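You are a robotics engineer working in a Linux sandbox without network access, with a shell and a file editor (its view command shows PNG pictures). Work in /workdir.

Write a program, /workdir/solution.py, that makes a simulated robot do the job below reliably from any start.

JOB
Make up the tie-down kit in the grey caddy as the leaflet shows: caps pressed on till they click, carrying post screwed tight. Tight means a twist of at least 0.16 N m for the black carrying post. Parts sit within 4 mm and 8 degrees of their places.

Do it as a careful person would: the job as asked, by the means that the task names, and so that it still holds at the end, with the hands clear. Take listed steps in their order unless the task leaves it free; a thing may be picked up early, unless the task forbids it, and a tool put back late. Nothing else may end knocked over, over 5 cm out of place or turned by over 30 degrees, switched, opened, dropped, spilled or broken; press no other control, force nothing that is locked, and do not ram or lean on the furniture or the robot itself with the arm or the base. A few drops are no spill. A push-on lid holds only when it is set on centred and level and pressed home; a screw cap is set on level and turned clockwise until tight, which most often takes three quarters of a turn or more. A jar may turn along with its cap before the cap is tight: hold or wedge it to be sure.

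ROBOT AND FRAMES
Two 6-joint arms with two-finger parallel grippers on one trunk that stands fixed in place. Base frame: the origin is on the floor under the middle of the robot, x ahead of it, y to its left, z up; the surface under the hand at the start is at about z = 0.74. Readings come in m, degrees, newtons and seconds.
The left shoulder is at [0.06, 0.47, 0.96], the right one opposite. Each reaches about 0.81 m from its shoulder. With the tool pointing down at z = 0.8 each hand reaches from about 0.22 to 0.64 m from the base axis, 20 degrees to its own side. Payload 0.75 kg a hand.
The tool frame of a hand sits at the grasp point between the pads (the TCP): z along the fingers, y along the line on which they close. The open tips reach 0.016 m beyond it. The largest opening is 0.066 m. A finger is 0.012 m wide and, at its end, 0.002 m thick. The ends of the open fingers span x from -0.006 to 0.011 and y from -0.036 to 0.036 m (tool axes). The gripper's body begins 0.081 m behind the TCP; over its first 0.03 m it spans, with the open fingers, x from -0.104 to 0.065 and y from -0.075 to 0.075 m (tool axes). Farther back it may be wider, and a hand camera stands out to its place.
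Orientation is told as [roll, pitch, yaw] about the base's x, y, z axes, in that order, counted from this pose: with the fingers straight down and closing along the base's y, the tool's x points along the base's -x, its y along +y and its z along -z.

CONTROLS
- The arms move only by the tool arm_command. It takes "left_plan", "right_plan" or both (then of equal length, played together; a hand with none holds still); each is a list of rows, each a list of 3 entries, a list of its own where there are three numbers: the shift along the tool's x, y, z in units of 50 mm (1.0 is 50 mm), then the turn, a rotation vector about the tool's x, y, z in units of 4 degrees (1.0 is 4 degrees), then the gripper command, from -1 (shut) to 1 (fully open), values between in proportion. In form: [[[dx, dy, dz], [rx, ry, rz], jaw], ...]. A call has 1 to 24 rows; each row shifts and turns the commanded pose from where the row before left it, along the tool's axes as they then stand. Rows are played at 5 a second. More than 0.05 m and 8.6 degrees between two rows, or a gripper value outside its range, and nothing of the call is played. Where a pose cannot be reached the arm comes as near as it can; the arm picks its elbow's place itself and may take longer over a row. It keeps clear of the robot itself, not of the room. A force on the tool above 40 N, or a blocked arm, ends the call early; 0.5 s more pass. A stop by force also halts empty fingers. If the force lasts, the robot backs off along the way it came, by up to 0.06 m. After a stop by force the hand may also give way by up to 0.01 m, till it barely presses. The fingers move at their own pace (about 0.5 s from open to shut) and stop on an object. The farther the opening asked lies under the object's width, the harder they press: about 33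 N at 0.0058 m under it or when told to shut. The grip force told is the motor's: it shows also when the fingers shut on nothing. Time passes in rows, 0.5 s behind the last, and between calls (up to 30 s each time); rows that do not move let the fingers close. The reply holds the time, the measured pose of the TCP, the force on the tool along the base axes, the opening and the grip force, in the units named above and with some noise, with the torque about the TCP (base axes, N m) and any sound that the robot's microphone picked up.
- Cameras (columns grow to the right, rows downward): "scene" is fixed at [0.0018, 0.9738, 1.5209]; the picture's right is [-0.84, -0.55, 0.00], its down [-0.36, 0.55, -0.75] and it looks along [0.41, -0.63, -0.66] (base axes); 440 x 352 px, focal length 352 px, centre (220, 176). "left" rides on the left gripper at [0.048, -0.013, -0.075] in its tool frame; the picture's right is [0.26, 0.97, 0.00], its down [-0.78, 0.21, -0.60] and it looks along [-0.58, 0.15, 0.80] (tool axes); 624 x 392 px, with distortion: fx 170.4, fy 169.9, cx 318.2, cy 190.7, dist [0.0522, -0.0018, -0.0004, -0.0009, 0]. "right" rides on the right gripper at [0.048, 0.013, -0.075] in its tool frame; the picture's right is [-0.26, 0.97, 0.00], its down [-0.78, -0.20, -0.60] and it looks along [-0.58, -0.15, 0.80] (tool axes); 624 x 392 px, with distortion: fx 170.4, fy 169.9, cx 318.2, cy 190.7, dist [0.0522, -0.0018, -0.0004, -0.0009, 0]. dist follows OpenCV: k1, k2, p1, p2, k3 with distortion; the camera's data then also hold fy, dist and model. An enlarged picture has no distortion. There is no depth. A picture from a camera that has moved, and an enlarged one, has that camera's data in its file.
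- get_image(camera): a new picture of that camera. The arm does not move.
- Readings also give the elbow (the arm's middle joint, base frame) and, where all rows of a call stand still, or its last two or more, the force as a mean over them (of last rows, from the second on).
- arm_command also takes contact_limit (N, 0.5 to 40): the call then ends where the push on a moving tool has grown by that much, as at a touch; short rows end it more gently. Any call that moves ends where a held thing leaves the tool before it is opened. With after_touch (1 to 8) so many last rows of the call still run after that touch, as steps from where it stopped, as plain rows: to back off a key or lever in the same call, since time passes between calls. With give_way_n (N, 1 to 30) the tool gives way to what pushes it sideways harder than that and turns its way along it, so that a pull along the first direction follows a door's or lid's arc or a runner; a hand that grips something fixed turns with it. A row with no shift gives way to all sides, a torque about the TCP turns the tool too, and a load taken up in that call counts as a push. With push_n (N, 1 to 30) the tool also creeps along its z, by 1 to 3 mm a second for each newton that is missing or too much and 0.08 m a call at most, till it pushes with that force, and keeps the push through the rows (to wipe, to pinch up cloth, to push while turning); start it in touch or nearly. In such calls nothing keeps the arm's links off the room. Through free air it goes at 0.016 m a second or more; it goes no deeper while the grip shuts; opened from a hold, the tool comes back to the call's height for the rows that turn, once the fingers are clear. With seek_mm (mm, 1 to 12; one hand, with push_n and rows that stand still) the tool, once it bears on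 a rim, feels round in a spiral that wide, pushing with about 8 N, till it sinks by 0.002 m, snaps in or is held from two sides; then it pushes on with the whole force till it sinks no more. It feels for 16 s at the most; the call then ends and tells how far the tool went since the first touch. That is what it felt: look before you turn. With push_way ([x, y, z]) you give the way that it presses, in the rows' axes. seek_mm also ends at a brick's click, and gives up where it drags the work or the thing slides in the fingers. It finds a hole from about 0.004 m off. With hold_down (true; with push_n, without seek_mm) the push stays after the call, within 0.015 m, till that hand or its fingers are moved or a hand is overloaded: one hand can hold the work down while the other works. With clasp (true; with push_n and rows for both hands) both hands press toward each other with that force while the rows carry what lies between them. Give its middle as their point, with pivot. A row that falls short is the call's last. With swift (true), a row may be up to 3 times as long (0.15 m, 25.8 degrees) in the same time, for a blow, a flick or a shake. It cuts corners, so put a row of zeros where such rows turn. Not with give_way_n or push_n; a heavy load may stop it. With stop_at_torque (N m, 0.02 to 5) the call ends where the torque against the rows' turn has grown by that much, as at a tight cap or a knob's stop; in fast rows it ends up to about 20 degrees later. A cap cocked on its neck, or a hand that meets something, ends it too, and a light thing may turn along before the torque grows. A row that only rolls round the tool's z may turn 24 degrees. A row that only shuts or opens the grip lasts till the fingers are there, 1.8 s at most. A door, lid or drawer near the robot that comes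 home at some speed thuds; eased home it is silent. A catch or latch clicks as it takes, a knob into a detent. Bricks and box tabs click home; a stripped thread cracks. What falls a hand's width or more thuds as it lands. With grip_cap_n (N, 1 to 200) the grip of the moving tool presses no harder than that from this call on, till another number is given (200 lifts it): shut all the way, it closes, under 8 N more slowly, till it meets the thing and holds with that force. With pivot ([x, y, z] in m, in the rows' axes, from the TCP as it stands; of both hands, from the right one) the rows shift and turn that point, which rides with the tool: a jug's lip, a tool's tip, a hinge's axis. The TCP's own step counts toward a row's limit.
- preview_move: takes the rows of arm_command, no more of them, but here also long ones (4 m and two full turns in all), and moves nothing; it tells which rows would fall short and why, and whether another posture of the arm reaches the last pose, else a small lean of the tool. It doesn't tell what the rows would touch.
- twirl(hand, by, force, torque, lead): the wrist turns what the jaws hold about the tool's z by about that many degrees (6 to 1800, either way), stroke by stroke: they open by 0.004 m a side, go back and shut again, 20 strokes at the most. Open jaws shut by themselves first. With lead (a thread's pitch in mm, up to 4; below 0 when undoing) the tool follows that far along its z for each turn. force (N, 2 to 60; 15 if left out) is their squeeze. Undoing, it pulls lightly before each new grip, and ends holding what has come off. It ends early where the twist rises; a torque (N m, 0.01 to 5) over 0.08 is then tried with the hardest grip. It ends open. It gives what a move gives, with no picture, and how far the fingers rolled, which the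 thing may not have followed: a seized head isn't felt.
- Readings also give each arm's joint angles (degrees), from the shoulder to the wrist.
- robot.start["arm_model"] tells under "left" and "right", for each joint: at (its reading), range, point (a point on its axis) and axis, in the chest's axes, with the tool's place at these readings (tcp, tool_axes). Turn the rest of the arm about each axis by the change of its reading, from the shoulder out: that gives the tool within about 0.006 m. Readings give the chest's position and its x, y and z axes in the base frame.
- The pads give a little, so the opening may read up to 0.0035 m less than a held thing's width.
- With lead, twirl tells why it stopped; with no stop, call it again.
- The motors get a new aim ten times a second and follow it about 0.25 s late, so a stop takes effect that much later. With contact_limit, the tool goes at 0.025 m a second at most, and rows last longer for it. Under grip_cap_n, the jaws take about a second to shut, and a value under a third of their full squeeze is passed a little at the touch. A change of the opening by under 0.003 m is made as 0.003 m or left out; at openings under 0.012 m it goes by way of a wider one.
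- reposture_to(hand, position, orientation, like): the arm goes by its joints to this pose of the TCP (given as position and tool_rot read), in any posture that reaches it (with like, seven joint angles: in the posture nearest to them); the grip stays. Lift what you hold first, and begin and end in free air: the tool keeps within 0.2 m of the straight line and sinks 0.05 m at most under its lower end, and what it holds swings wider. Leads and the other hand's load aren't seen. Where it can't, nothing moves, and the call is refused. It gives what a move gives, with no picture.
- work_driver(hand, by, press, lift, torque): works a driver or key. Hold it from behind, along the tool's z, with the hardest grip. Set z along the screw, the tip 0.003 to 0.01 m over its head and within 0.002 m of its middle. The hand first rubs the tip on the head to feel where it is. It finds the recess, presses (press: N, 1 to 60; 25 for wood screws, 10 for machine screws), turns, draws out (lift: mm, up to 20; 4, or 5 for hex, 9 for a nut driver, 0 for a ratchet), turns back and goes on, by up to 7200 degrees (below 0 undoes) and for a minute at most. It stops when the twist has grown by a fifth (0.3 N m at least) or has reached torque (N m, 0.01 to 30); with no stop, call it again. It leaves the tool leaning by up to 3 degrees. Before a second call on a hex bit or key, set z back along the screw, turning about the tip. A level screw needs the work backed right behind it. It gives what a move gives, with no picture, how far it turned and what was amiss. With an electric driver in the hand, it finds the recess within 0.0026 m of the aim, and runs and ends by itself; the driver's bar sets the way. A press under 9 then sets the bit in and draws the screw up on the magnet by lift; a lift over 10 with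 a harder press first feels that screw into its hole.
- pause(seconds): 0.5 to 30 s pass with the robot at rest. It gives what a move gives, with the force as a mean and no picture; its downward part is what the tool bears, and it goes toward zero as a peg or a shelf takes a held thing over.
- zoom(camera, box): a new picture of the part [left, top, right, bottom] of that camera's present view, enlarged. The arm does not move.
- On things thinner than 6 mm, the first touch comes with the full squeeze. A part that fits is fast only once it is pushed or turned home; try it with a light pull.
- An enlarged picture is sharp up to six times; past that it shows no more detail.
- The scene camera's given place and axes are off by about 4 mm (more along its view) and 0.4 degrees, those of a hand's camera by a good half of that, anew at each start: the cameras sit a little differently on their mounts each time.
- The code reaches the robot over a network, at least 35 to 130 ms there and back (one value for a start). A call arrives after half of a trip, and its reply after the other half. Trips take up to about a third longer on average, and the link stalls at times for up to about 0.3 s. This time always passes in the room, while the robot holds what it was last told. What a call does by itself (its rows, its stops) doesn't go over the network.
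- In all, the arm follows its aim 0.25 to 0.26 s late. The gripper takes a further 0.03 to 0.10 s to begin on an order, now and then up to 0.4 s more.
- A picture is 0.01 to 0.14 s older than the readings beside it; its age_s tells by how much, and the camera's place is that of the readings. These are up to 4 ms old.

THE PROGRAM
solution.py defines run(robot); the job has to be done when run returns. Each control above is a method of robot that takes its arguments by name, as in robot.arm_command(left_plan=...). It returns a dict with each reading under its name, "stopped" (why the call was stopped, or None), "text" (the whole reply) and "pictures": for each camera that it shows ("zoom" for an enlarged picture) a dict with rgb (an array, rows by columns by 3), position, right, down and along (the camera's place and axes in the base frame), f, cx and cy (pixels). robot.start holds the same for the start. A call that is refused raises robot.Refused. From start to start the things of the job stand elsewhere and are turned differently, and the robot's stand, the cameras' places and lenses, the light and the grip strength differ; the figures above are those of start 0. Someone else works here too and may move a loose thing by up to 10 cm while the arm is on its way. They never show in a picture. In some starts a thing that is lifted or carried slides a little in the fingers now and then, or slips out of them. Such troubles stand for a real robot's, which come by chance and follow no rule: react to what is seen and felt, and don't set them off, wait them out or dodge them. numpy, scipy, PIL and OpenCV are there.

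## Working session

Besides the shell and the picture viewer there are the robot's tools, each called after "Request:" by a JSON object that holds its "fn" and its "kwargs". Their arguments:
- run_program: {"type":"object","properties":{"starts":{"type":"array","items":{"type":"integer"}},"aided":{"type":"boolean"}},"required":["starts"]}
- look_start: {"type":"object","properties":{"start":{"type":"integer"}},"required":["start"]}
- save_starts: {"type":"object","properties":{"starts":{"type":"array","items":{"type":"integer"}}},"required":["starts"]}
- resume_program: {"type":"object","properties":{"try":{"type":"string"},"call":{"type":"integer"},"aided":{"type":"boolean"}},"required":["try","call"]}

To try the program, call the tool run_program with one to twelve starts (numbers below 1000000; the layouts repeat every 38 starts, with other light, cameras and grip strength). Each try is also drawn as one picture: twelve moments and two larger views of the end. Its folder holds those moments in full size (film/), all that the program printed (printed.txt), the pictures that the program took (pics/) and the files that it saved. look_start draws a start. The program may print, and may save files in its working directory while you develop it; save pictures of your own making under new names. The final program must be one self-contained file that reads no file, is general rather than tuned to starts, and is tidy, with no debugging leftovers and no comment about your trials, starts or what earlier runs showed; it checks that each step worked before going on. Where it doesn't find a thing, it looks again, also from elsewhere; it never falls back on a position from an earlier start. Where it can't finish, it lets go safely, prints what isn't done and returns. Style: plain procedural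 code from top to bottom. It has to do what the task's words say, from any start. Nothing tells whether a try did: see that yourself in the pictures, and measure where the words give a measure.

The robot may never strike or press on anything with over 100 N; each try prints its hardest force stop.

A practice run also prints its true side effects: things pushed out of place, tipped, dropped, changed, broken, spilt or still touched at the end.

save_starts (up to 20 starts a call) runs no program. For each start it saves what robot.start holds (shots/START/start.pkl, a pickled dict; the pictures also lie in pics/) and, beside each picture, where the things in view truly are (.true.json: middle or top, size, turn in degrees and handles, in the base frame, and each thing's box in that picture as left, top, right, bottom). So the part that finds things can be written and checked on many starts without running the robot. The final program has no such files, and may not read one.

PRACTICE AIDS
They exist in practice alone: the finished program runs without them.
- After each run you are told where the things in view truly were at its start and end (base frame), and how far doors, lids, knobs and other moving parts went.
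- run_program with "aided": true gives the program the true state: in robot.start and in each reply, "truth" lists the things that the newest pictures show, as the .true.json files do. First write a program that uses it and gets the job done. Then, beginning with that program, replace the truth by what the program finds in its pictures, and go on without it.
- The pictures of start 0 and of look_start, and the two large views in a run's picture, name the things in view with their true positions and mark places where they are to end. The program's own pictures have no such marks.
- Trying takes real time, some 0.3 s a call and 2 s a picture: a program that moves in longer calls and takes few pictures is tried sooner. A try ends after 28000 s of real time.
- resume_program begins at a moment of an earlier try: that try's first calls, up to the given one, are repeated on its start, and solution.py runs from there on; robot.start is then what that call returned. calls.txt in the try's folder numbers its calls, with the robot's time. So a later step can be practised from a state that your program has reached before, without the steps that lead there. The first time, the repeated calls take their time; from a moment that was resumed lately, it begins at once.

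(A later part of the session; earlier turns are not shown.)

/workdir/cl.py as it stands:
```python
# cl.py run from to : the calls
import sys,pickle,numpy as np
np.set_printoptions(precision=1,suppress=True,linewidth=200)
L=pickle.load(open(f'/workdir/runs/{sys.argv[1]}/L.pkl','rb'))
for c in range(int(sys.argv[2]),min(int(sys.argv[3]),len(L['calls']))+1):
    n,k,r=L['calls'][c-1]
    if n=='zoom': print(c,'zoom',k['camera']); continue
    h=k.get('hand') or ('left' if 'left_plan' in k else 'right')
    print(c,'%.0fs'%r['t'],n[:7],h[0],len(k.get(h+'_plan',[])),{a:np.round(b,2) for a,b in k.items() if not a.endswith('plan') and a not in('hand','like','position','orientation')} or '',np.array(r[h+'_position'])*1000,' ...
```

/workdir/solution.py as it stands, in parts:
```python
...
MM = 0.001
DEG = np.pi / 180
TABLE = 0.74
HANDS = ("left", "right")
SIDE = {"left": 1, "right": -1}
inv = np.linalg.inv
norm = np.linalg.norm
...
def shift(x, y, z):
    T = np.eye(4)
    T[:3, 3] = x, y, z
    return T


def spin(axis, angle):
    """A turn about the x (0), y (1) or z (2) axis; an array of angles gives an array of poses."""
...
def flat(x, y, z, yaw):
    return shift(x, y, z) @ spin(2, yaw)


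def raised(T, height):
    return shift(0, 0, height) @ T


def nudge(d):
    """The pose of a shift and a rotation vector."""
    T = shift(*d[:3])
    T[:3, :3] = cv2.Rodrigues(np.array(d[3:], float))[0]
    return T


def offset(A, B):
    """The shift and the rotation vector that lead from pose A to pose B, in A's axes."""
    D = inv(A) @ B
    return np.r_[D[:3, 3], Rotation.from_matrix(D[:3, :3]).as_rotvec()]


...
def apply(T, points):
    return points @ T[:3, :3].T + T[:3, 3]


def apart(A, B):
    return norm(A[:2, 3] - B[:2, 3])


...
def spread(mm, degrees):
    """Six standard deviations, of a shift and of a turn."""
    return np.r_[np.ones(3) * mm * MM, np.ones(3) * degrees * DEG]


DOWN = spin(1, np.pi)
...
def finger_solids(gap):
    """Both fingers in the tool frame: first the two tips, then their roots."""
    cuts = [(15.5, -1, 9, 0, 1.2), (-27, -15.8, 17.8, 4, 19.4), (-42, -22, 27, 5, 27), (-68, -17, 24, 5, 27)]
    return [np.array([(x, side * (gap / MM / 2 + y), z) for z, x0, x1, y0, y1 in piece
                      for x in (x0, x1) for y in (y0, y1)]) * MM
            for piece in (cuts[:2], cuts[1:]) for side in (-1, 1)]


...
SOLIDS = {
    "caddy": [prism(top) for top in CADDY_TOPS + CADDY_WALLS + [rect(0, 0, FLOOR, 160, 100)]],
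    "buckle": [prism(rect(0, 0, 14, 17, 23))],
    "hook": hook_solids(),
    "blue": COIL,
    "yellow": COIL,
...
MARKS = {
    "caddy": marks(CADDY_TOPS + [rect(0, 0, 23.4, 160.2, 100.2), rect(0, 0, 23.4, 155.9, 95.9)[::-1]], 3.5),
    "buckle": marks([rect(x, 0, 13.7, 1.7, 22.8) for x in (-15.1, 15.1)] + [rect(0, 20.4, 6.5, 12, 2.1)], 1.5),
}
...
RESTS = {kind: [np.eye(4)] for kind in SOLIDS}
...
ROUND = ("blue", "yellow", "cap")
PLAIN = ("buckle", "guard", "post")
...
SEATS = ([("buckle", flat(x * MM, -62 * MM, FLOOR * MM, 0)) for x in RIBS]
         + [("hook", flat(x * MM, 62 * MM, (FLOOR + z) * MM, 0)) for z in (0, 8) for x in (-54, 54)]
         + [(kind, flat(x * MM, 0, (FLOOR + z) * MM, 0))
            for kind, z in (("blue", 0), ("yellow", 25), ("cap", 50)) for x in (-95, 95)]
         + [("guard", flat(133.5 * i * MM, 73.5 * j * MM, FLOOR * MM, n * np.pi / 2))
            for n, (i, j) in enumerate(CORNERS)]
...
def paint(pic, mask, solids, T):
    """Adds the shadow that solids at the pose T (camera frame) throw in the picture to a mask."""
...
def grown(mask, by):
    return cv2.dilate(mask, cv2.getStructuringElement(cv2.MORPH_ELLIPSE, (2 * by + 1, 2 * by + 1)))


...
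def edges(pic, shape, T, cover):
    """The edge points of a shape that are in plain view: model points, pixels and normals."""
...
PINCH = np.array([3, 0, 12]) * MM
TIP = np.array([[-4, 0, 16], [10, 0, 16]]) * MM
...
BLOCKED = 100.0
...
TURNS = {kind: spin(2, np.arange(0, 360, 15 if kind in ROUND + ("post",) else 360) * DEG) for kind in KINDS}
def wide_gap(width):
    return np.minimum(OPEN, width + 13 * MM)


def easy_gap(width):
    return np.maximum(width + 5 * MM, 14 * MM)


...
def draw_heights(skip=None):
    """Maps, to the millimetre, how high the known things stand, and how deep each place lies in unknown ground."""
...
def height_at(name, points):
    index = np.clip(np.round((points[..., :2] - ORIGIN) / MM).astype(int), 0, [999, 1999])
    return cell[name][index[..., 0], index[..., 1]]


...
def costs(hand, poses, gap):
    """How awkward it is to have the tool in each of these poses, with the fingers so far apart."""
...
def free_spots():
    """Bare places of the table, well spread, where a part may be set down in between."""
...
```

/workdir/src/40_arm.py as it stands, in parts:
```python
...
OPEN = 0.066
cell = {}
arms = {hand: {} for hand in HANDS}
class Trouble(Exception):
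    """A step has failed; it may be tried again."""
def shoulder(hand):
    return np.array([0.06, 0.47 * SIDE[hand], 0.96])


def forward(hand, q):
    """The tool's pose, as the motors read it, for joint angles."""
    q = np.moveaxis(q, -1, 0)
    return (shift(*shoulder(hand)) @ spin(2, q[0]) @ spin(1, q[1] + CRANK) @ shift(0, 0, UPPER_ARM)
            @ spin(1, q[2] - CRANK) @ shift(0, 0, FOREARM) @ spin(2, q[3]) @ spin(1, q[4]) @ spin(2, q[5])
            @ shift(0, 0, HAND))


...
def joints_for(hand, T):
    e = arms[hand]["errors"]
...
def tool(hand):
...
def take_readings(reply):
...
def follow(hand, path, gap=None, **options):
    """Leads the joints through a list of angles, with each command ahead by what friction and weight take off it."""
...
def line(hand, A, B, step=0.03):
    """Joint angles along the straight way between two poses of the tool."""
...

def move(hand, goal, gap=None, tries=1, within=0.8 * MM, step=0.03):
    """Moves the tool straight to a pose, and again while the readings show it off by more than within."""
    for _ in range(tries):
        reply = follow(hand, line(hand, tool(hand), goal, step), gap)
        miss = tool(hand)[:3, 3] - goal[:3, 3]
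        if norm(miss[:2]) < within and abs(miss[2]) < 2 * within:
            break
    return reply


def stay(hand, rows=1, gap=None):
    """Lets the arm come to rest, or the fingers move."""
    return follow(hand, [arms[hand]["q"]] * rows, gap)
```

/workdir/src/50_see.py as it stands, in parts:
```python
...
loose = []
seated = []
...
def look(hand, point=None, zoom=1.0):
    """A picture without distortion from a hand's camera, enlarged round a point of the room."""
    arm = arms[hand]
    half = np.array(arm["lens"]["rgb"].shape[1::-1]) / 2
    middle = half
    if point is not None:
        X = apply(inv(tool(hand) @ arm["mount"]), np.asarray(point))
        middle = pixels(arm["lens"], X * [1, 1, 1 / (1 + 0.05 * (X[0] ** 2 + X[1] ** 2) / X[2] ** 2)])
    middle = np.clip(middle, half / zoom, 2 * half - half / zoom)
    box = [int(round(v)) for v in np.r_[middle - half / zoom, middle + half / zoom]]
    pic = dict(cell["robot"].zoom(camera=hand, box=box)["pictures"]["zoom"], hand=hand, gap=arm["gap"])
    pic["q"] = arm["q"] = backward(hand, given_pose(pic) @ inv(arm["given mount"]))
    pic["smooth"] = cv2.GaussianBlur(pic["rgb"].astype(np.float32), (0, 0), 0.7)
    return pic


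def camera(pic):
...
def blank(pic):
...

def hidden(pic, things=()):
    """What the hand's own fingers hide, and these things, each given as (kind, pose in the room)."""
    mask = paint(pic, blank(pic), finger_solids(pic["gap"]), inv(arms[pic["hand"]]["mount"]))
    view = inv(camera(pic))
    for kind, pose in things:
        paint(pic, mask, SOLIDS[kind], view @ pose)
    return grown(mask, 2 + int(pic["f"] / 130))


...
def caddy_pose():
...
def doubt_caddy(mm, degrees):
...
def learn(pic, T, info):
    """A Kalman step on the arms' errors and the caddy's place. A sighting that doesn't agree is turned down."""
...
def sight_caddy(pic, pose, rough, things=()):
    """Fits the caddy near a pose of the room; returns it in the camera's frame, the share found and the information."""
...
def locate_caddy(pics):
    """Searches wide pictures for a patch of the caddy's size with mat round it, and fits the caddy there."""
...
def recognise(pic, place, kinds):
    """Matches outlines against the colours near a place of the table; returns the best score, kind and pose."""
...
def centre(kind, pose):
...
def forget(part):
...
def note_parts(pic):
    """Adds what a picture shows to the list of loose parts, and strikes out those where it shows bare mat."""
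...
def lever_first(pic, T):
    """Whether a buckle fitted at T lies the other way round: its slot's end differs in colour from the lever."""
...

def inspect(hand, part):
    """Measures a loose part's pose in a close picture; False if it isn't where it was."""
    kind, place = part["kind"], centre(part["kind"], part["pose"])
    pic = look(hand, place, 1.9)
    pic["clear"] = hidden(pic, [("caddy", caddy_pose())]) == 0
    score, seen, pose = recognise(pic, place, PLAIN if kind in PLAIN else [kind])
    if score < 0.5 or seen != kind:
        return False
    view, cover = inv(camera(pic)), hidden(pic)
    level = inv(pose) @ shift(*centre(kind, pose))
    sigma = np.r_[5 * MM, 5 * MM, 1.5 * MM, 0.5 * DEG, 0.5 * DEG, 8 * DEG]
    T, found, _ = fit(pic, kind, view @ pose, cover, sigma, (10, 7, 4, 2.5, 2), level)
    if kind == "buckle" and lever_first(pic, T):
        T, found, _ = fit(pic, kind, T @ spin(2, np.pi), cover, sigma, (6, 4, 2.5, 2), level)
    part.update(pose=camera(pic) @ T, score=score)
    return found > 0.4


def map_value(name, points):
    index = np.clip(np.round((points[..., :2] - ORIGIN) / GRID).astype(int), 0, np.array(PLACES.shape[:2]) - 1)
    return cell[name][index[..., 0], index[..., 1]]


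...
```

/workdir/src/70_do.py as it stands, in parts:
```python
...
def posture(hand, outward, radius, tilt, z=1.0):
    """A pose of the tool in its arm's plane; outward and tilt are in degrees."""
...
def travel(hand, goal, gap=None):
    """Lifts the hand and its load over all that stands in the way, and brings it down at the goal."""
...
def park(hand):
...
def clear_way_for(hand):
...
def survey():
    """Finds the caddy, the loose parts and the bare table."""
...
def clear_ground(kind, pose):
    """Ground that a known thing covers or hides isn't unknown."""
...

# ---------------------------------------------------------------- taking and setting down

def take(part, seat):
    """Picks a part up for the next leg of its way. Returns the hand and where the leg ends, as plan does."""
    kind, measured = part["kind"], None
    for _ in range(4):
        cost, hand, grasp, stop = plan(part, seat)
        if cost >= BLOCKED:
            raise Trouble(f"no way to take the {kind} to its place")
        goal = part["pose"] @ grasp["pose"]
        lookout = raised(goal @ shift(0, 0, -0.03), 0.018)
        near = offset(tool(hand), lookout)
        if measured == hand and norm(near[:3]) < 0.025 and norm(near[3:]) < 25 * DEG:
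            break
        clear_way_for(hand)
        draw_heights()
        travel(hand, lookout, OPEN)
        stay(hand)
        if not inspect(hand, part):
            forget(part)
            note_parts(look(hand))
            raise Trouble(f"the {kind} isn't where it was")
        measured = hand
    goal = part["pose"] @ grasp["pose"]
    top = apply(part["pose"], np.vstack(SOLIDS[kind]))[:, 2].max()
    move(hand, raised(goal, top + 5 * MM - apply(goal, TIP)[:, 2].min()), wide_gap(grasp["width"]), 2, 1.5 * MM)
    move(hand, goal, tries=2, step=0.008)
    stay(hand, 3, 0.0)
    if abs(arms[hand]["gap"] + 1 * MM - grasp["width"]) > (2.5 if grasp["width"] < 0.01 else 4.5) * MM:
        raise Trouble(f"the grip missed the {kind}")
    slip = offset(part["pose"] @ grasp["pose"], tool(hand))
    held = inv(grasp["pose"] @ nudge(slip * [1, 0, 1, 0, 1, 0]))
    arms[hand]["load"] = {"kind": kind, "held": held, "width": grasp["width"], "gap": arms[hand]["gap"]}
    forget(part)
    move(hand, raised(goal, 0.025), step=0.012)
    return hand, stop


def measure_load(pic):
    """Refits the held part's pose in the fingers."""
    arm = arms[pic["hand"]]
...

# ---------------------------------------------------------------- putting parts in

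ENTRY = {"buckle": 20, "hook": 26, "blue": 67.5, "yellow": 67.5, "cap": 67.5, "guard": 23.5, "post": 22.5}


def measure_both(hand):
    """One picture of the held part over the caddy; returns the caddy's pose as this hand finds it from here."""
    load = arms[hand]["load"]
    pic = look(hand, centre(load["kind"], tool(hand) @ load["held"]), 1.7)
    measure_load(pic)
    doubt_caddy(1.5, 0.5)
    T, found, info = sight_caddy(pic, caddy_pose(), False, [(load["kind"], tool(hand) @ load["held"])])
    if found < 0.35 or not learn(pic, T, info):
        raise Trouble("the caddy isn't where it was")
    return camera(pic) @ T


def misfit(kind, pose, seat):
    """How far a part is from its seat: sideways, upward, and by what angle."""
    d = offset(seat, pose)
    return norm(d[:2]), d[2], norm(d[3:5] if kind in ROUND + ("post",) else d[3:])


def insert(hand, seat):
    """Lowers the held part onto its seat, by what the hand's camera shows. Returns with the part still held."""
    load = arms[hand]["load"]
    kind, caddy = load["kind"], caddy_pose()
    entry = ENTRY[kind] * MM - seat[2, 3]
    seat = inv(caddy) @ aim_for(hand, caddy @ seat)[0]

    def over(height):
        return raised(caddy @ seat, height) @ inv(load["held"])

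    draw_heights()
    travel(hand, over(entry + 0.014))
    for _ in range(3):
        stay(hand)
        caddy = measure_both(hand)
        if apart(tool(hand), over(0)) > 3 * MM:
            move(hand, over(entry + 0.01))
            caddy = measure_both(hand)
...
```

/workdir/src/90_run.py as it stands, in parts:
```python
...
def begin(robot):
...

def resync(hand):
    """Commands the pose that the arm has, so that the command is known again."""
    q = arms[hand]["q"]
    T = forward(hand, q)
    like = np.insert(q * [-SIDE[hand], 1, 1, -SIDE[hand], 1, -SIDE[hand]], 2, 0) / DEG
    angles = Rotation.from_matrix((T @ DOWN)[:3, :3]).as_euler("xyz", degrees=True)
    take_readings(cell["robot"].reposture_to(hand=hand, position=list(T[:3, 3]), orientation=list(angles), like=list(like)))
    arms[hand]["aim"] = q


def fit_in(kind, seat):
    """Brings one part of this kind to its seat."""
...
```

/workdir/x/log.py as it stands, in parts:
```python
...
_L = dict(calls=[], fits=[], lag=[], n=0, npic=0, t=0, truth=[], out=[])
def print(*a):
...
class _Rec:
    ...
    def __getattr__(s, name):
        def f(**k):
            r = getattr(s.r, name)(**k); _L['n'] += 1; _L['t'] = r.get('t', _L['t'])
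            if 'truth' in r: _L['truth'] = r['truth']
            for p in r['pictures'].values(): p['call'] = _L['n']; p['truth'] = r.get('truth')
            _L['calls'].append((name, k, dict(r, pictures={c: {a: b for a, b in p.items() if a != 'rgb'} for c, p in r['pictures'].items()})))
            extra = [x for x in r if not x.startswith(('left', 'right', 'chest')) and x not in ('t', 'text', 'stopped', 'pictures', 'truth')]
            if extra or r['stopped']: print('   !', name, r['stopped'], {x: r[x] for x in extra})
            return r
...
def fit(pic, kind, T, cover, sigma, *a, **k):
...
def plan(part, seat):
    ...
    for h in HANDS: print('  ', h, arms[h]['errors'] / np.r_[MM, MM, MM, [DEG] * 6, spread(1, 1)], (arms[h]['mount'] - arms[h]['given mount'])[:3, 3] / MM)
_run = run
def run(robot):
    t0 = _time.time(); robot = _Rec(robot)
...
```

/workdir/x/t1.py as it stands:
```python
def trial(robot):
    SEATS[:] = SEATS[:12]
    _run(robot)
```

View /workdir/v/a.png

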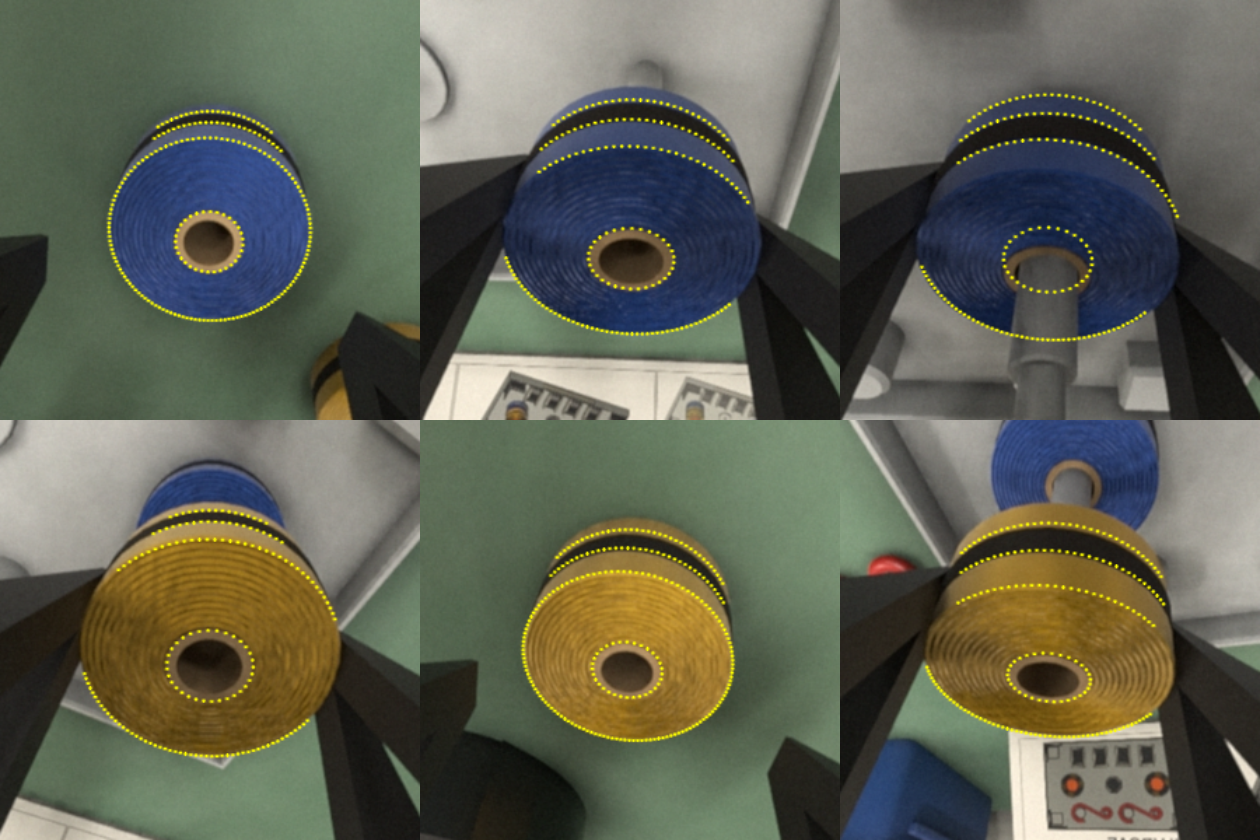

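```bash
cd /workdir && python3 - <<'E'
p='src/50_see.py'; s=open(p).read()
s=s.replace('''hand=hand, gap=arm["gap"])
''','''hand=hand, gap=arm["gap"], load=arm["load"])
''')
s=s.replace('''def hidden(pic, things=()):
    """What the hand's own fingers hide, and these things, each given as (kind, pose in the room)."""
    mask = paint(pic, blank(pic), finger_solids(pic["gap"]), inv(arms[pic["hand"]]["mount"]))
    view = inv(camera(pic))
    for kind, pose in things:
        paint(pic, mask, SOLIDS[kind], view @ pose)
    return grown(mask, 2 + int(pic["f"] / 130))
''','''def hidden(pic, things=(), with_load=True):
    """What the hand's fingers and their load hide, and these things, each given as (kind, pose in the room)."""
    hand, view = inv(arms[pic["hand"]]["mount"]), inv(camera(pic))
    mask = paint(pic, blank(pic), finger_solids(pic["gap"]), hand)
    if with_load and pic["load"]:
        paint(pic, mask, SOLIDS[pic["load"]["kind"]], hand @ pic["load"]["held"])
    for kind, pose in things:
        paint(pic, mask, SOLIDS[kind], view @ pose)
    return grown(mask, 2 + int(pic["f"] / 130))


def screened(pic, kind, T):
    """What the fingers and the things on the map of heights hide of a part at the pose T (camera frame)."""
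    C, mask = camera(pic), blank(pic)
    points, u, _ = edges(pic, MARKS.get(kind) or SOLIDS[kind], T, mask)
    X = apply(C @ T, points)[:, None]
    sight = X + (C[:3, 3] - X) * np.linspace(0.03, 0.8, 80)[:, None]
    behind = (sight[..., 2] - TABLE < height_at("heights", sight) - 2 * MM).any(1)
    mask[tuple(np.round(u[behind, ::-1]).astype(int).T)] = 1
    return grown(mask, 7) | hidden(pic, with_load=False)
''')
a=s.index('def inspect('); b=s.index('def map_value')
s=s[:a]+'''def laid_flat(kind, pose):
    """The nearest pose in which the part rests on the table."""
    rest = max(RESTS[kind], key=lambda rest: rest[2, :3] @ pose[2, :3])
    turn = (pose @ inv(rest))[:2, :2]
    level = flat(0, 0, TABLE, np.arctan2(turn[1, 0] - turn[0, 1], turn[0, 0] + turn[1, 1])) @ rest
    return shift(*(centre(kind, pose) - centre(kind, level))[:2], 0) @ level


def inspect(hand, part):
    """A loose part's pose as this hand finds it in a close picture; None if it isn't where it was."""
    kind, place = part["kind"], centre(part["kind"], part["pose"])
    pic = look(hand, place, 1.9)
    pic["clear"] = hidden(pic, [("caddy", caddy_pose())]) == 0
    score, seen, pose = recognise(pic, place, PLAIN if kind in PLAIN else [kind])
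    if score < 0.5 or seen != kind:
        return None
    view, cover = inv(camera(pic)), hidden(pic)
    level = inv(pose) @ shift(*centre(kind, pose))
    sigma = np.r_[5 * MM, 5 * MM, 1.5 * MM, 0.5 * DEG, 0.5 * DEG, 8 * DEG]
    T, found, _ = fit(pic, kind, view @ pose, cover, sigma, (10, 7, 4, 2.5, 2), level)
    if kind == "buckle" and lever_first(pic, T):
        T, found, _ = fit(pic, kind, T @ spin(2, np.pi), cover, sigma, (6, 4, 2.5, 2), level)
    part.update(pose=laid_flat(kind, camera(pic) @ T), score=score)
    return camera(pic) @ T if found > 0.4 else None


'''+s[b:]
open(p,'w').write(s)

p='src/70_do.py'; s=open(p).read()
s=s[:s.index('\n# ---------------------------------------------------------------- taking and setting down')]
s+='''
def look_near(hand, place):
    """Two wide pictures from above a place of the table, with the hand turned differently."""
    clear_way_for(hand)
    x, y = place[:2] - shoulder(hand)[:2]
    far, pics = np.hypot(x, y), []
    for short, roll in ((0.1, -35), (0.03, 35)):
        radius = np.clip(far - short, 0.22, 0.56)
        tilt = np.clip((far - 0.45) * 100, 0, 25)
        travel(hand, posture(hand, np.arctan2(y, x) / DEG * SIDE[hand], radius, tilt, 0.93) @ spin(2, roll * DEG),
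               None if arms[hand]["load"] else OPEN)
        stay(hand)
        pics.append(look(hand))
    return pics


def find_caddy(hand):
    """Finds the caddy again after it has been moved."""
    before = caddy_pose()
    if not locate_caddy(look_near(hand, before[:3, 3])):
        raise Trouble("the caddy wasn't found")
    clear_ground("caddy", caddy_pose())
    draw_heights()
'''
open(p,'w').write(s)

open('src/75_take.py','w').write('''
# ---------------------------------------------------------------- taking and setting down

def grip(hand, kind, pose, grasp):
    """Shuts the fingers on a part at a measured pose, and lifts it a little."""
    goal = pose @ grasp["pose"]
    over = apply(pose, np.vstack(SOLIDS[kind]))[:, 2].max() - apply(goal, TIP)[:, 2].min()
    move(hand, raised(goal, over + 12 * MM), wide_gap(grasp["width"]))
    align(hand, raised(goal, over + 3 * MM), 1.5 * MM)
    lower(hand, goal)
    stay(hand, 3, 0.0)
    if abs(arms[hand]["gap"] + 1 * MM - grasp["width"]) > (2.5 if grasp["width"] < 0.01 else 4.5) * MM:
        stay(hand, 2, wide_gap(grasp["width"]))
        raise Trouble(f"the grip missed the {kind}")
    held = inv(grasp["pose"] @ nudge(offset(goal, tool(hand)) * [1, 0, 1, 0, 1, 0]))
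    arms[hand]["load"] = {"kind": kind, "held": held, "width": grasp["width"], "gap": arms[hand]["gap"]}
    move(hand, raised(goal, 0.025), step=0.012)


def take(part, seat):
    """Picks a part up for the next leg of its way. Returns the hand and where the leg ends, as plan does."""
    kind, looker = part["kind"], None
    for _ in range(4):
        cost, hand, grasp, stop = plan(part, seat)
        if cost >= BLOCKED:
            break
        lookout = raised(part["pose"] @ grasp["pose"] @ shift(0, 0, -0.03), 0.018)
        near = offset(tool(hand), lookout)
        if looker == hand and norm(near[:3]) < 0.025 and norm(near[3:]) < 25 * DEG:
            forget(part)
            grip(hand, kind, pose, grasp)
            return hand, stop
        clear_way_for(hand)
        draw_heights()
        travel(hand, lookout, OPEN)
        stay(hand)
        looker, pose = hand, inspect(hand, part)
        if pose is None:
            forget(part)
            raise Trouble(f"the {kind} isn't where it was")
    part["score"] -= 0.5
    raise Trouble(f"no way to take the {kind} to its place")


def holding(hand):
    load = arms[hand]["load"]
    return bool(load) and arms[hand]["gap"] > max(load["gap"] - 4 * MM, load["gap"] / 2)


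def load_pose(hand):
    return tool(hand) @ arms[hand]["load"]["held"]


def look_at_load(hand, zoom=1.7):
    """A picture of the held part, by which its pose in the fingers is refitted."""
    arm = arms[hand]
    load = arm["load"]
    stay(hand)
    if not holding(hand):
        raise Trouble(f"the {load['kind']} has left the fingers")
    pic = look(hand, centre(load["kind"], load_pose(hand)), zoom)
    sigma = np.r_[2 * MM, 0.6 * MM, 2 * MM, 1.2 * DEG, 3 * DEG, 1.2 * DEG]
    pinch, fits = shift(*PINCH), []
    for x, z, turn in ((0, 0, 0), (0, 4, 0), (0, -4, 0), (4, 0, 0), (-4, 0, 0), (0, 0, 10), (0, 0, -10), (0, 8, 0)):
        held = pinch @ shift(x * MM, 0, z * MM) @ spin(1, turn * DEG) @ inv(pinch) @ load["held"]
        T = inv(arm["mount"]) @ held
        T, found, _ = fit(pic, load["kind"], T, screened(pic, load["kind"], T), sigma, (10, 6, 4, 2.5, 2), inv(held) @ pinch)
        fits.append((found + 0.08 * (not fits), len(fits), T))
        if fits[0][0] > 0.8:
            break
    load["held"] = arm["mount"] @ max(fits)[2]
    return pic


def aim_for(hand, pose):
    """The pose for the held part, turned as suits the arm if it is round, and the cost of holding it there."""
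    load = arms[hand]["load"]
    poses = pose @ TURNS[load["kind"]]
    tools = poses @ inv(load["held"])
    cost = costs(hand, raised(tools, 3 * MM), easy_gap(load["width"]))
    best = (cost + 0.15 * np.abs(joints_for(hand, tools)[:, 5] - arms[hand]["q"][5])).argmin()
    return poses[best], cost[best]


def let_go(hand, rise):
    load = arms[hand]["load"]
    arms[hand]["load"] = None
    stay(hand, 3, easy_gap(load["width"]))
    move(hand, raised(tool(hand), rise), step=0.01)


def set_down(hand, stop):
    """Puts the held part on the table; returns it as a loose part."""
    load = arms[hand]["load"]
    draw_heights()
    pose = aim_for(hand, stop)[0]
    travel(hand, raised(pose, 0.025) @ inv(load["held"]))
    look_at_load(hand)
    move(hand, raised(pose, 0.008) @ inv(load["held"]))
    lower(hand, pose @ inv(load["held"]))
    let_go(hand, 0.04)
    loose.append({"kind": load["kind"], "pose": pose, "score": 1.0})
    return loose[-1]


def put_aside(hand):
    """Sets the held part down on the bare table, where that is easiest."""
    kind, pose = arms[hand]["load"]["kind"], load_pose(hand)
    draw_heights()
    rest = laid_flat(kind, pose)
    rest[:2, 3] -= centre(kind, rest)[:2]
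    stops = [flat(x, y, 0, yaw) @ rest for x, y in free_spots() for yaw in np.arange(0, 360, 30) * DEG]
    set_down(hand, min(stops, key=lambda stop: aim_for(hand, stop)[1] + 2 * apart(stop, pose)))
''')

open('src/80_put.py','w').write('''
# ---------------------------------------------------------------- putting parts in

ENTRY = {"buckle": 22, "hook": 28, "blue": 69.5, "yellow": 69.5, "cap": 69.5, "guard": 25.5, "post": 24.5}
FASTENED = ("cap", "post")


def caddy_in(pic, things=()):
    """The caddy's pose as this hand finds it from here; None if it isn't about where it was."""
    for rough, mm, degrees in ((False, 1.5, 0.5), (True, 15, 4)):
        T, found, info = sight_caddy(pic, caddy_pose(), rough, things)
        if found > 0.55:
            doubt_caddy(mm, degrees)
            if learn(pic, T, info):
                T = sight_caddy(pic, caddy_pose(), False, things)[0] if rough else T
                draw_heights()
                return camera(pic) @ T
    return None


def caddy_below(hand, zoom=1.7):
    """Measures both the held part and the caddy under it."""
    caddy = caddy_in(look_at_load(hand, zoom))
    if caddy is None:
        raise Trouble("the caddy isn't where it was")
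    return caddy


def misfit(kind, pose, seat):
    """How far a part is from its seat: sideways, upward, and by what angle."""
    d = offset(seat, pose)
    lean = np.arccos(min(1, seat[:3, 2] @ pose[:3, 2]))
    return norm(d[:2]), d[2], lean if kind in ROUND + ("post",) else norm(d[3:])


def insert(hand, seat):
    """Lowers the held part onto its seat, by what the hand's camera shows. Returns with the part still held."""
    load = arms[hand]["load"]
    kind, caddy = load["kind"], caddy_pose()
    entry = ENTRY[kind] * MM - seat[2, 3]
    draw_heights()
    seat = inv(caddy) @ aim_for(hand, caddy @ seat)[0]

    def over(height):
        return raised(caddy @ seat, height) @ inv(load["held"])

    travel(hand, over(0.09 - seat[2, 3]))
    caddy = caddy_below(hand, 1.3)
    for _ in range(3):
        for _ in range(3):
            move(hand, over(entry + 0.01))
            caddy = caddy_below(hand)
            if apart(tool(hand), over(0)) < 4 * MM:
                break
        align(hand, over(entry + 0.003), 0.9 * MM)
        lower(hand, over(1 * MM))
        caddy = caddy_below(hand)
        aside, above, angle = misfit(kind, load_pose(hand), caddy @ seat)
        print(f"{kind}: {aside / MM:.1f} mm aside, {above / MM:.1f} mm above, {angle / DEG:.1f} degrees off its seat")
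        if aside < 3.5 * MM and above < entry - 3 * MM and (above < 4.5 * MM or kind in FASTENED) and angle < 7 * DEG:
            return
        move(hand, raised(tool(hand), entry + 0.016 - above), step=0.012)
    raise Trouble(f"the {kind} didn't go onto its seat")


def press(hand, force):
    """Pushes straight down with the tool as it stands; returns the reply."""
    row = [[0, 0, 0], [0, 0, 0], 2 * arms[hand]["asked"] / OPEN - 1]
    way = list(-tool(hand)[2, :3])
    reply = take_readings(cell["robot"].arm_command(**{hand + "_plan": [row] * 10}, push_n=force, push_way=way))
    resync(hand)
    return reply


def click_on(hand):
    """Presses the held cap home."""
    for force in (15, 22, 30):
        if "click" in press(hand, force)["text"]:
            return
    raise Trouble("the cap didn't click")


def screw_on(hand):
    """Turns the held post clockwise till it is tight."""
    for _ in range(3):
        reply = take_readings(cell["robot"].twirl(hand=hand, by=1080, force=20, torque=0.25, lead=1.5))
        print(reply["text"].splitlines()[-3:])
        look(hand, load_pose(hand)[:3, 3], 1.3)
    resync(hand)


def check_seated(hand, kind, seat):
    """Looks at a part that has been let go; returns its pose if it isn't on its seat."""
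    stay(hand, 2, max(arms[hand]["asked"], 0.05))
    pic = look(hand, centre(kind, caddy_pose() @ seat), 1.7)
    caddy = caddy_in(pic, [(kind, caddy_pose() @ seat)])
    if caddy is None:
        raise Trouble("the caddy isn't where it was")
    T = inv(camera(pic)) @ caddy @ seat
    sigma = np.r_[2 * MM, 2 * MM, 2 * MM, 3 * DEG, 3 * DEG, 4 * DEG]
    T, found, _ = fit(pic, kind, T, screened(pic, kind, T), sigma, (10, 6, 4, 2.5, 2))
    aside, above, angle = misfit(kind, camera(pic) @ T, caddy @ seat)
    print(f"   let go: found {found:.2f} {aside / MM:.1f} mm aside, {above / MM:.1f} mm above, {angle / DEG:.1f} degrees")
''')

p='src/40_arm.py'; s=open(p).read()
a=s.index('def move('); b=s.index('def stay(')
s=s[:a]+'''def move(hand, goal, gap=None, step=0.03):
    return follow(hand, line(hand, tool(hand), goal, step), gap)


def align(hand, goal, within):
    """Moves to a pose a little lower, and puts the tool right again while the readings show it too far aside."""
    move(hand, goal, step=0.008)
    for _ in range(2):
        if apart(tool(hand), goal) > within:
            move(hand, raised(goal, min(0, tool(hand)[2, 3] - goal[2, 3]) - 0.5 * MM))


def lower(hand, goal):
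    """Goes down to a pose in short steps, so that the soft arm bears only lightly on what may be in its way."""
    height = tool(hand)[2, 3] - goal[2, 3]
    for above in np.linspace(height, 0, int(abs(height) / 0.011) + 2)[1:]:
        move(hand, raised(goal, above), step=0.008)
        if tool(hand)[2, 3] > goal[2, 3] + above + 4.5 * MM:
            break


'''+s[b:]
s+='''

def resync(hand):
    """Commands the pose that the arm has, so that the command is known again."""
    q = arms[hand]["q"]
    T = forward(hand, q)
    like = np.insert(q * [-SIDE[hand], 1, 1, -SIDE[hand], 1, -SIDE[hand]], 2, 0) / DEG
    angles = Rotation.from_matrix((T @ DOWN)[:3, :3]).as_euler("xyz", degrees=True)
    take_readings(cell["robot"].reposture_to(hand=hand, position=list(T[:3, 3]), orientation=list(angles), like=list(like)))
    arms[hand]["aim"] = q
'''
open(p,'w').write(s)

p='src/90_run.py'; s=open(p).read()
s=s[:s.index('def resync(')]+'''def fetch(kind, seat):
    """Gets a part of this kind into a hand that can put it on the seat; returns that hand."""
    if not any(part["kind"] == kind for part in loose):
        survey()
    parts = [part for part in loose if part["kind"] == kind]
    if not parts:
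        raise Trouble(f"no {kind} is in sight")
    part = min(parts, key=lambda part: plan(part, seat)[0] - 5 * part["score"])
    for _ in range(4):
        hand, stop = take(part, seat)
        if stop is None:
            return hand
        part = set_down(hand, stop)
    raise Trouble(f"the {kind} didn't get near enough to its seat")


def fit_in(kind, seat):
    """Brings one part of this kind to its seat."""
    hand = next((hand for hand in HANDS if holding(hand)), None) or fetch(kind, seat)
    insert(hand, seat)
    if kind == "cap":
        click_on(hand)
    if kind == "post":
        screw_on(hand)
    let_go(hand, 0.04)
    check_seated(hand, kind, seat)
    seated.append((kind, seat))


def recover(keep_load):
    """After a failed step: draws the hand up, looks what has changed near it and frees it of its load."""
    for hand in HANDS:
        arm = arms[hand]
        if arm["parked"]:
            continue
        resync(hand)
        if not holding(hand):
            arm["load"] = None
            stay(hand, 2, max(arm["gap"], 0.014))
        place = tool(hand)[:3, 3]
        move(hand, raised(tool(hand), np.clip(TABLE + 0.13 - place[2], 0.02, 0.08)), step=0.015)
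        pics = look_near(hand, place)
        if norm(place[:2] - caddy_pose()[:2, 3]) < 0.2 and caddy_in(pics[0]) is None:
            find_caddy(hand)
        for pic in pics:
            note_parts(pic)
        if holding(hand) and not keep_load:
            put_aside(hand)


def run(robot):
    begin(robot)
    survey()
    for kind, seat in SEATS:
        for attempt in range(6):
            try:
                if attempt:
                    recover(attempt % 2)
                fit_in(kind, seat)
                break
            except Trouble as trouble:
                print(trouble)
        else:
            recover(False)
    for hand in HANDS:
        park(hand)
'''
open(p,'w').write(s)

p='x/log.py'; s=open(p).read()
s=s.replace("if extra or r['stopped']: print('   !', name, r['stopped'], {x: r[x] for x in extra})","if name != 'zoom' and (extra or r['stopped']): print('   !', name, {x[:60]: str(r[x])[:150] for x in extra if x != 'stops so far'} or '', r['stopped'] if not extra else '')")
s=s.replace("_run = run\n","""_lal = look_at_load
def look_at_load(hand, *a):
    h0 = arms[hand]['load']['held']; n = len(_L['fits']); pic = _lal(hand, *a); P = shift(*PINCH)
    d = offset(P, arms[hand]['load']['held'] @ inv(h0) @ P) / spread(1, 1); f = [round(x['found'], 2) for x in _L['fits'][n:]]
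    _L.setdefault('held', []).append((_L['n'], arms[hand]['load']['kind'], d, f))
    if norm(d[:3]) > 2.5 or norm(d[3:]) > 4 or max(f) < .5: print('   held moved', d, f)
    return pic
_run = run
""")
open(p,'w').write(s)
open('x/t1.py','w').write('''def trial(robot):
    SEATS[:] = SEATS[12:]
    _run(robot)
''')
E
python3 build.py x/log.py x/t1.py; python3 -m pyflakes solution.py 2>/dev/null | head
```

```text
1506 lines
```

Request:
{"fn": "run_program", "kwargs": {"starts": [0,14,3,7], "aided": true}}

```text
start 0: the program ran to its end; ended at 252 s after 180 calls; force stops 0; side effects: kit cap is still touched; picture: runs/012_start0/film.png
truly, at the start (base frame, m): grey strap caddy middle [0.454, 0.263, 0.775], turned -91.0 degrees; black corner guard middle [0.393, 0.643, 0.762], turned -57.0 degrees; blue strap coil middle [0.605, 0.59, 0.752], turned 178.0 degrees; red strap hook middle [0.497, 0.027, 0.744], turned -86.0 degrees; cam buckle middle [0.307, 0.323, 0.747], turned -15.0 degrees; black corner guard middle [0.482, 0.697, 0.762], turned 155.0 degrees; blue strap coil middle [0.509, 0.486, 0.752], turned -109.0 degrees; red strap hook middle [0.449, -0.122, 0.744], turned 124.0 degrees; cam buckle middle [0.397, -0.282, 0.747], turned -144.0 degrees; black corner guard middle [0.306, 0.683, 0.762], turned -162.0 degrees; yellow strap coil middle [0.633, 0.686, 0.752], turned -20.0 degrees; red strap hook middle [0.27, -0.09, 0.744], turned -87.0 degrees; cam buckle middle [0.597, -0.222, 0.747], turned -102.0 degrees; black corner guard middle [0.475, 0.611, 0.762], turned -82.0 degrees; yellow strap coil middle [0.388, 0.565, 0.752], turned 2.0 degrees; red strap hook middle [0.572, -0.12, 0.744], turned 48.0 degrees
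truly, at the end (base frame, m): grey strap caddy middle [0.449, 0.216, 0.847], turned -70.0 degrees; black corner guard middle [0.393, 0.643, 0.762], turned -57.0 degrees; blue strap coil middle [0.605, 0.59, 0.752], turned 178.0 degrees; red strap hook middle [0.497, 0.027, 0.744], turned -86.0 degrees; cam buckle middle [0.307, 0.323, 0.747], turned -15.0 degrees; black corner guard middle [0.482, 0.697, 0.762], turned 155.0 degrees; blue strap coil middle [0.509, 0.486, 0.752], turned -109.0 degrees; red strap hook middle [0.449, -0.122, 0.744], turned 124.0 degrees; cam buckle middle [0.397, -0.282, 0.747], turned -144.0 degrees; black corner guard middle [0.306, 0.683, 0.762], turned -162.0 degrees; yellow strap coil middle [0.633, 0.686, 0.752], turned -20.0 degrees; red strap hook middle [0.27, -0.09, 0.744], turned -87.0 degrees; cam buckle middle [0.597, -0.222, 0.747], turned -102.0 degrees; black corner guard middle [0.475, 0.611, 0.762], turned -82.0 degrees; yellow strap coil middle [0.388, 0.565, 0.752], turned 2.0 degrees; red strap hook middle [0.572, -0.12, 0.744], turned 48.0 degrees
seated 0 real s 340 ^
  File "solution.py", line 1440, in run
    recover(False)
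    ~~~~~~~^^^^^^^
  File "solution.py", line 1420, in recover
    find_caddy(hand)
    ~~~~~~~~~~^^^^^^
  File "solution.py", line 1137, in find_caddy
    raise Trouble("the caddy wasn't found")
<run_path>.Trouble: the caddy wasn't found

start 14: the program ran to its end; ended at 238 s after 171 calls; force stops 0; side effects: none; picture: runs/012_start14/film.png
truly, at the start (base frame, m): grey strap caddy middle [0.46, 0.304, 0.775], turned 180.0 degrees; black corner guard middle [0.464, 0.589, 0.762], turned 45.0 degrees; blue strap coil middle [0.53, 0.796, 0.752], turned -91.0 degrees; red strap hook middle [0.432, 0.122, 0.744], turned -164.0 degrees; cam buckle middle [0.309, 0.139, 0.747], turned -179.0 degrees; black corner guard middle [0.283, 0.619, 0.762], turned 107.0 degrees; blue strap coil middle [0.493, 0.475, 0.752], turned -46.0 degrees; red strap hook middle [0.463, 0.016, 0.744], turned -79.0 degrees; cam buckle middle [0.412, -0.186, 0.747], turned 173.0 degrees; black corner guard middle [0.421, 0.884, 0.762], turned -119.0 degrees; yellow strap coil middle [0.604, 0.514, 0.752], turned -2.0 degrees; red strap hook middle [0.559, 0.078, 0.744], turned 122.0 degrees; cam buckle middle [0.341, -0.113, 0.747], turned -55.0 degrees; black corner guard middle [0.308, 0.484, 0.762], turned 9.0 degrees; yellow strap coil middle [0.416, 0.711, 0.752], turned 82.0 degrees; red strap hook middle [0.58, -0.138, 0.744], turned 100.0 degrees
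truly, at the end (base frame, m): grey strap caddy middle [0.502, 0.361, 0.786], turned 179.0 degrees; black corner guard middle [0.464, 0.589, 0.762], turned 45.0 degrees; blue strap coil middle [0.53, 0.796, 0.752], turned -91.0 degrees; red strap hook middle [0.432, 0.122, 0.744], turned -164.0 degrees; cam buckle middle [0.309, 0.139, 0.747], turned -179.0 degrees; black corner guard middle [0.283, 0.619, 0.762], turned 107.0 degrees; blue strap coil middle [0.513, 0.481, 0.753], turned -33.0 degrees; red strap hook middle [0.463, 0.016, 0.744], turned -79.0 degrees; cam buckle middle [0.412, -0.186, 0.747], turned 173.0 degrees; black corner guard middle [0.421, 0.884, 0.762], turned -119.0 degrees; yellow strap coil middle [0.604, 0.514, 0.752], turned -2.0 degrees; red strap hook middle [0.559, 0.078, 0.744], turned 122.0 degrees; cam buckle middle [0.341, -0.113, 0.747], turned -55.0 degrees; black corner guard middle [0.284, 0.555, 0.762], turned 11.0 degrees; yellow strap coil middle [0.416, 0.711, 0.752], turned 82.0 degrees; red strap hook middle [0.58, -0.138, 0.744], turned 100.0 degrees
seated 0 real s 307           ~~~~~~~^^^^^^^^^^^^^^^^^^^^^
  File "solution.py", line 444, in follow
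    raise Trouble(f"the {hand} arm was stopped: {reply['stopped']}")
<run_path>.Trouble: the left arm was stopped: stopped in row 14 (left hand): the held thing left the tool; the commanded pose is now the measured one

start 3: the program ran to its end; ended at 1461 s after 992 calls; force stops 3, the hardest at 41 N; side effects: none; picture: runs/012_start3/film.png
truly, at the start (base frame, m): grey strap caddy middle [0.341, 0.273, 0.775], turned -171.0 degrees; black corner guard middle [0.562, 0.616, 0.762], turned -13.0 degrees; blue strap coil middle [0.363, 0.684, 0.752], turned -47.0 degrees; red strap hook middle [0.446, 0.074, 0.744], turned 43.0 degrees; cam buckle middle [0.355, -0.162, 0.747], turned -107.0 degrees; black corner guard middle [0.393, 0.452, 0.762], turned 177.0 degrees; blue strap coil middle [0.556, 0.51, 0.752], turned -95.0 degrees; red strap hook middle [0.239, -0.13, 0.744], turned -58.0 degrees; cam buckle middle [0.336, -0.316, 0.747], turned -73.0 degrees; black corner guard middle [0.256, 0.46, 0.762], turned -35.0 degrees; yellow strap coil middle [0.409, 0.558, 0.752], turned -98.0 degrees; red strap hook middle [0.363, -0.048, 0.744], turned 72.0 degrees; cam buckle middle [0.486, -0.072, 0.747], turned 3.0 degrees; black corner guard middle [0.308, 0.545, 0.762], turned 23.0 degrees; yellow strap coil middle [0.675, 0.49, 0.752], turned 53.0 degrees; red strap hook middle [0.542, -0.302, 0.744], turned 48.0 degrees
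truly, at the end (base frame, m): grey strap caddy middle [0.356, 0.327, 0.775], turned -179.0 degrees; black corner guard middle [0.489, 0.403, 0.77], turned -179.0 degrees; blue strap coil middle [0.363, 0.684, 0.752], turned -47.0 degrees; red strap hook middle [0.446, 0.074, 0.744], turned 43.0 degrees; cam buckle middle [0.355, -0.162, 0.747], turned -107.0 degrees; black corner guard middle [0.491, 0.256, 0.77], turned 92.0 degrees; blue strap coil middle [0.556, 0.51, 0.752], turned -95.0 degrees; red strap hook middle [0.239, -0.13, 0.744], turned -58.0 degrees; cam buckle middle [0.336, -0.316, 0.747], turned -73.0 degrees; black corner guard middle [0.256, 0.46, 0.762], turned -35.0 degrees; yellow strap coil middle [0.409, 0.558, 0.752], turned -98.0 degrees; red strap hook middle [0.363, -0.048, 0.744], turned 72.0 degrees; cam buckle middle [0.486, -0.072, 0.747], turned 3.0 degrees; black corner guard middle [0.322, 0.499, 0.762], turned -82.0 degrees; yellow strap coil middle [0.675, 0.49, 0.752], turned 53.0 degrees; red strap hook middle [0.542, -0.302, 0.744], turned 48.0 degrees
seated 2 real s 1500 #992 1461s    ! arm_command

start 7: the program ran to its end; ended at 343 s after 263 calls; force stops 6, the hardest at 53 N; side effects: kit cap is still touched; picture: runs/012_start7/film.png
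truly, at the start (base frame, m): grey strap caddy middle [0.496, 0.286, 0.775], turned 89.0 degrees; black corner guard middle [0.355, 0.786, 0.762], turned -82.0 degrees; blue strap coil middle [0.324, 0.624, 0.752], turned -155.0 degrees; red strap hook middle [0.462, 0.045, 0.744], turned -95.0 degrees; cam buckle middle [0.412, -0.069, 0.747], turned -23.0 degrees; black corner guard middle [0.714, 0.546, 0.762], turned -94.0 degrees; blue strap coil middle [0.583, 0.504, 0.752], turned -99.0 degrees; red strap hook middle [0.371, -0.221, 0.744], turned 53.0 degrees; cam buckle middle [0.265, 0.016, 0.747], turned 78.0 degrees; black corner guard middle [0.422, 0.624, 0.762], turned 108.0 degrees; yellow strap coil middle [0.619, 0.749, 0.752], turned -180.0 degrees; red strap hook middle [0.554, 0.003, 0.744], turned -86.0 degrees; cam buckle middle [0.253, -0.077, 0.747], turned -3.0 degrees; black corner guard middle [0.279, 0.244, 0.762], turned -138.0 degrees; yellow strap coil middle [0.517, 0.595, 0.752], turned -102.0 degrees; red strap hook middle [0.522, -0.152, 0.744], turned 106.0 degrees
truly, at the end (base frame, m): grey strap caddy middle [0.498, 0.274, 0.775], turned 88.0 degrees; black corner guard middle [0.355, 0.786, 0.762], turned -82.0 degrees; blue strap coil middle [0.324, 0.624, 0.752], turned -155.0 degrees; red strap hook middle [0.462, 0.045, 0.744], turned -95.0 degrees; cam buckle middle [0.412, -0.069, 0.747], turned -23.0 degrees; black corner guard middle [0.714, 0.546, 0.762], turned -94.0 degrees; blue strap coil middle [0.583, 0.504, 0.752], turned -99.0 degrees; red strap hook middle [0.371, -0.221, 0.744], turned 53.0 degrees; cam buckle middle [0.265, 0.016, 0.747], turned 78.0 degrees; black corner guard middle [0.422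, 0.624, 0.762], turned 108.0 degrees; yellow strap coil middle [0.619, 0.749, 0.752], turned -180.0 degrees; red strap hook middle [0.554, 0.003, 0.744], turned -86.0 degrees; cam buckle middle [0.253, -0.077, 0.747], turned -3.0 degrees; black corner guard middle [0.279, 0.244, 0.762], turned -138.0 degrees; yellow strap coil middle [0.517, 0.595, 0.752], turned -102.0 degrees; red strap hook middle [0.522, -0.152, 0.744], turned 106.0 degrees
seated 0 real s 412 py", line 444, in follow
    raise Trouble(f"the {hand} arm was stopped: {reply['stopped']}")
<run_path>.Trouble: the left arm was stopped: stopped in row 2 (left hand): the force on the tool passed its limit at 53 N (the readings are from after the stop); the commanded pose is now the measured one
```

```bash
cd /workdir && cut -c1-260 runs/012_start0/out.txt | sed -n 4,24p; echo; python3 cl.py 012_start0 84 100 | cut -c1-200; python3 - <<'E'
import pickle
L=pickle.load(open('/workdir/runs/012_start0/L.pkl','rb'))
for n,k,r in L['calls']:
    if 'push_n' in k: print([l for l in r['text'].splitlines() if not l.startswith(('left_','right_','chest'))]); break
E
```

```text
#69 76s   plan cap [391.9 472.7 747.2] cost 0.0 left w30 tilt 1 stop None
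#73 104s   plan cap [392.  472.6 747.2] cost 0.0 left w30 tilt 1 stop None
#90 122s cap: 0.7 mm aside, 1.9 mm above, 0.5 degrees off its seat
#91 125s    ! arm_command {'heard': 'snap'} 
#96 132s the cap didn't click
#110 151s the caddy wasn't found
#124 171s the caddy wasn't found
#138 191s the caddy wasn't found
#152 211s the caddy wasn't found
#166 232s the caddy wasn't found
#180 252s Traceback (most recent call last):
  File "solution.py", line 1498, in run
    try: globals().get('trial', _run)(robot)
         ~~~~~~~~~~~~~~~~~~~~~~~~~~~~^^^^^^^
  File "solution.py", line 1506, in trial
    _run(robot)
    ~~~~^^^^^^^
  File "solution.py", line 1440, in run
    recover(False)
    ~~~~~~~^^^^^^^
  File "solution.py", line 1420, in recover

84 118s arm_com l 1  [458.7 357.  836.9] F [0.6, -0.4, 2.9] Tz 0.01 gap 27.3 32.9 
85 zoom left
86 119s arm_com l 3  [456.7 356.8 829.4] F [0.7, -0.3, 2.4] Tz 0.01 gap 27.3 33.1 
87 120s arm_com l 3  [456.9 357.5 824.5] F [1.2, -0.3, 3.4] Tz -0.03 gap 27.3 33.0 
88 121s arm_com l 3  [457.1 357.2 817.1] F [-1.1, 0.0, 4.1] Tz 0.0 gap 27.2 32.7 
89 122s arm_com l 1  [457.  357.1 816.8] F [-1.1, 1.4, 3.2] Tz 0.01 gap 27.5 32.9 
90 zoom left
91 125s arm_com l 10 {'push_n': np.int64(15), 'push_way': array([0., 0., 1.])} [457.6 357.3 815.4] F [-7.4, 3.3, 15.6] Tz -0.05 gap 27.5 32.9 
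92 126s repostu l 0  [457.5 357.3 815.4] F [-3.4, 1.6, 12.7] Tz -0.03 gap 27.5 32.4 
93 128s arm_com l 10 {'push_n': np.int64(22), 'push_way': array([0., 0., 1.])} [457.9 357.5 815. ] F [-8.9, 1.8, 20.2] Tz 0.0 gap 27.4 33.3 
94 129s repostu l 0  [457.8 357.4 815.1] F [-4.0, 0.6, 11.9] Tz -0.03 gap 27.4 32.8 
95 132s arm_com l 10 {'push_n': np.int64(30), 'push_way': array([0., 0., 1.])} [458.4 357.5 814.2] F [-11.2, 2.5, 30.7] Tz 0.03 gap 26.9 33.0 
96 132s repostu l 0  [458.1 357.4 814.5] F [-3.4, -0.2, 14.5] Tz 0.03 gap 26.9 32.7 
97 133s repostu l 0  [458.1 357.4 814.5] F [-2.1, 0.9, 12.4] Tz -0.02 gap 26.9 33.7 
98 135s arm_com l 6  [453.6 360.2 857.6] F [0.5, -0.3, -10.5] Tz -0.01 gap 26.9 32.7 
99 137s arm_com l 7  [359.7 388.3 927.2] F [5.5, -1.6, -8.5] Tz -0.04 gap 26.9 33.1 
100 138s arm_com l 1  [359.4 388.4 927.1] F [6.2, -2.0, -7.4] Tz -0.05 gap 26.9 33.4 
['t: 124.8', "left joints allow a turn about the tool's z of: [180.0, -170.0]", 'heard: snap']
```

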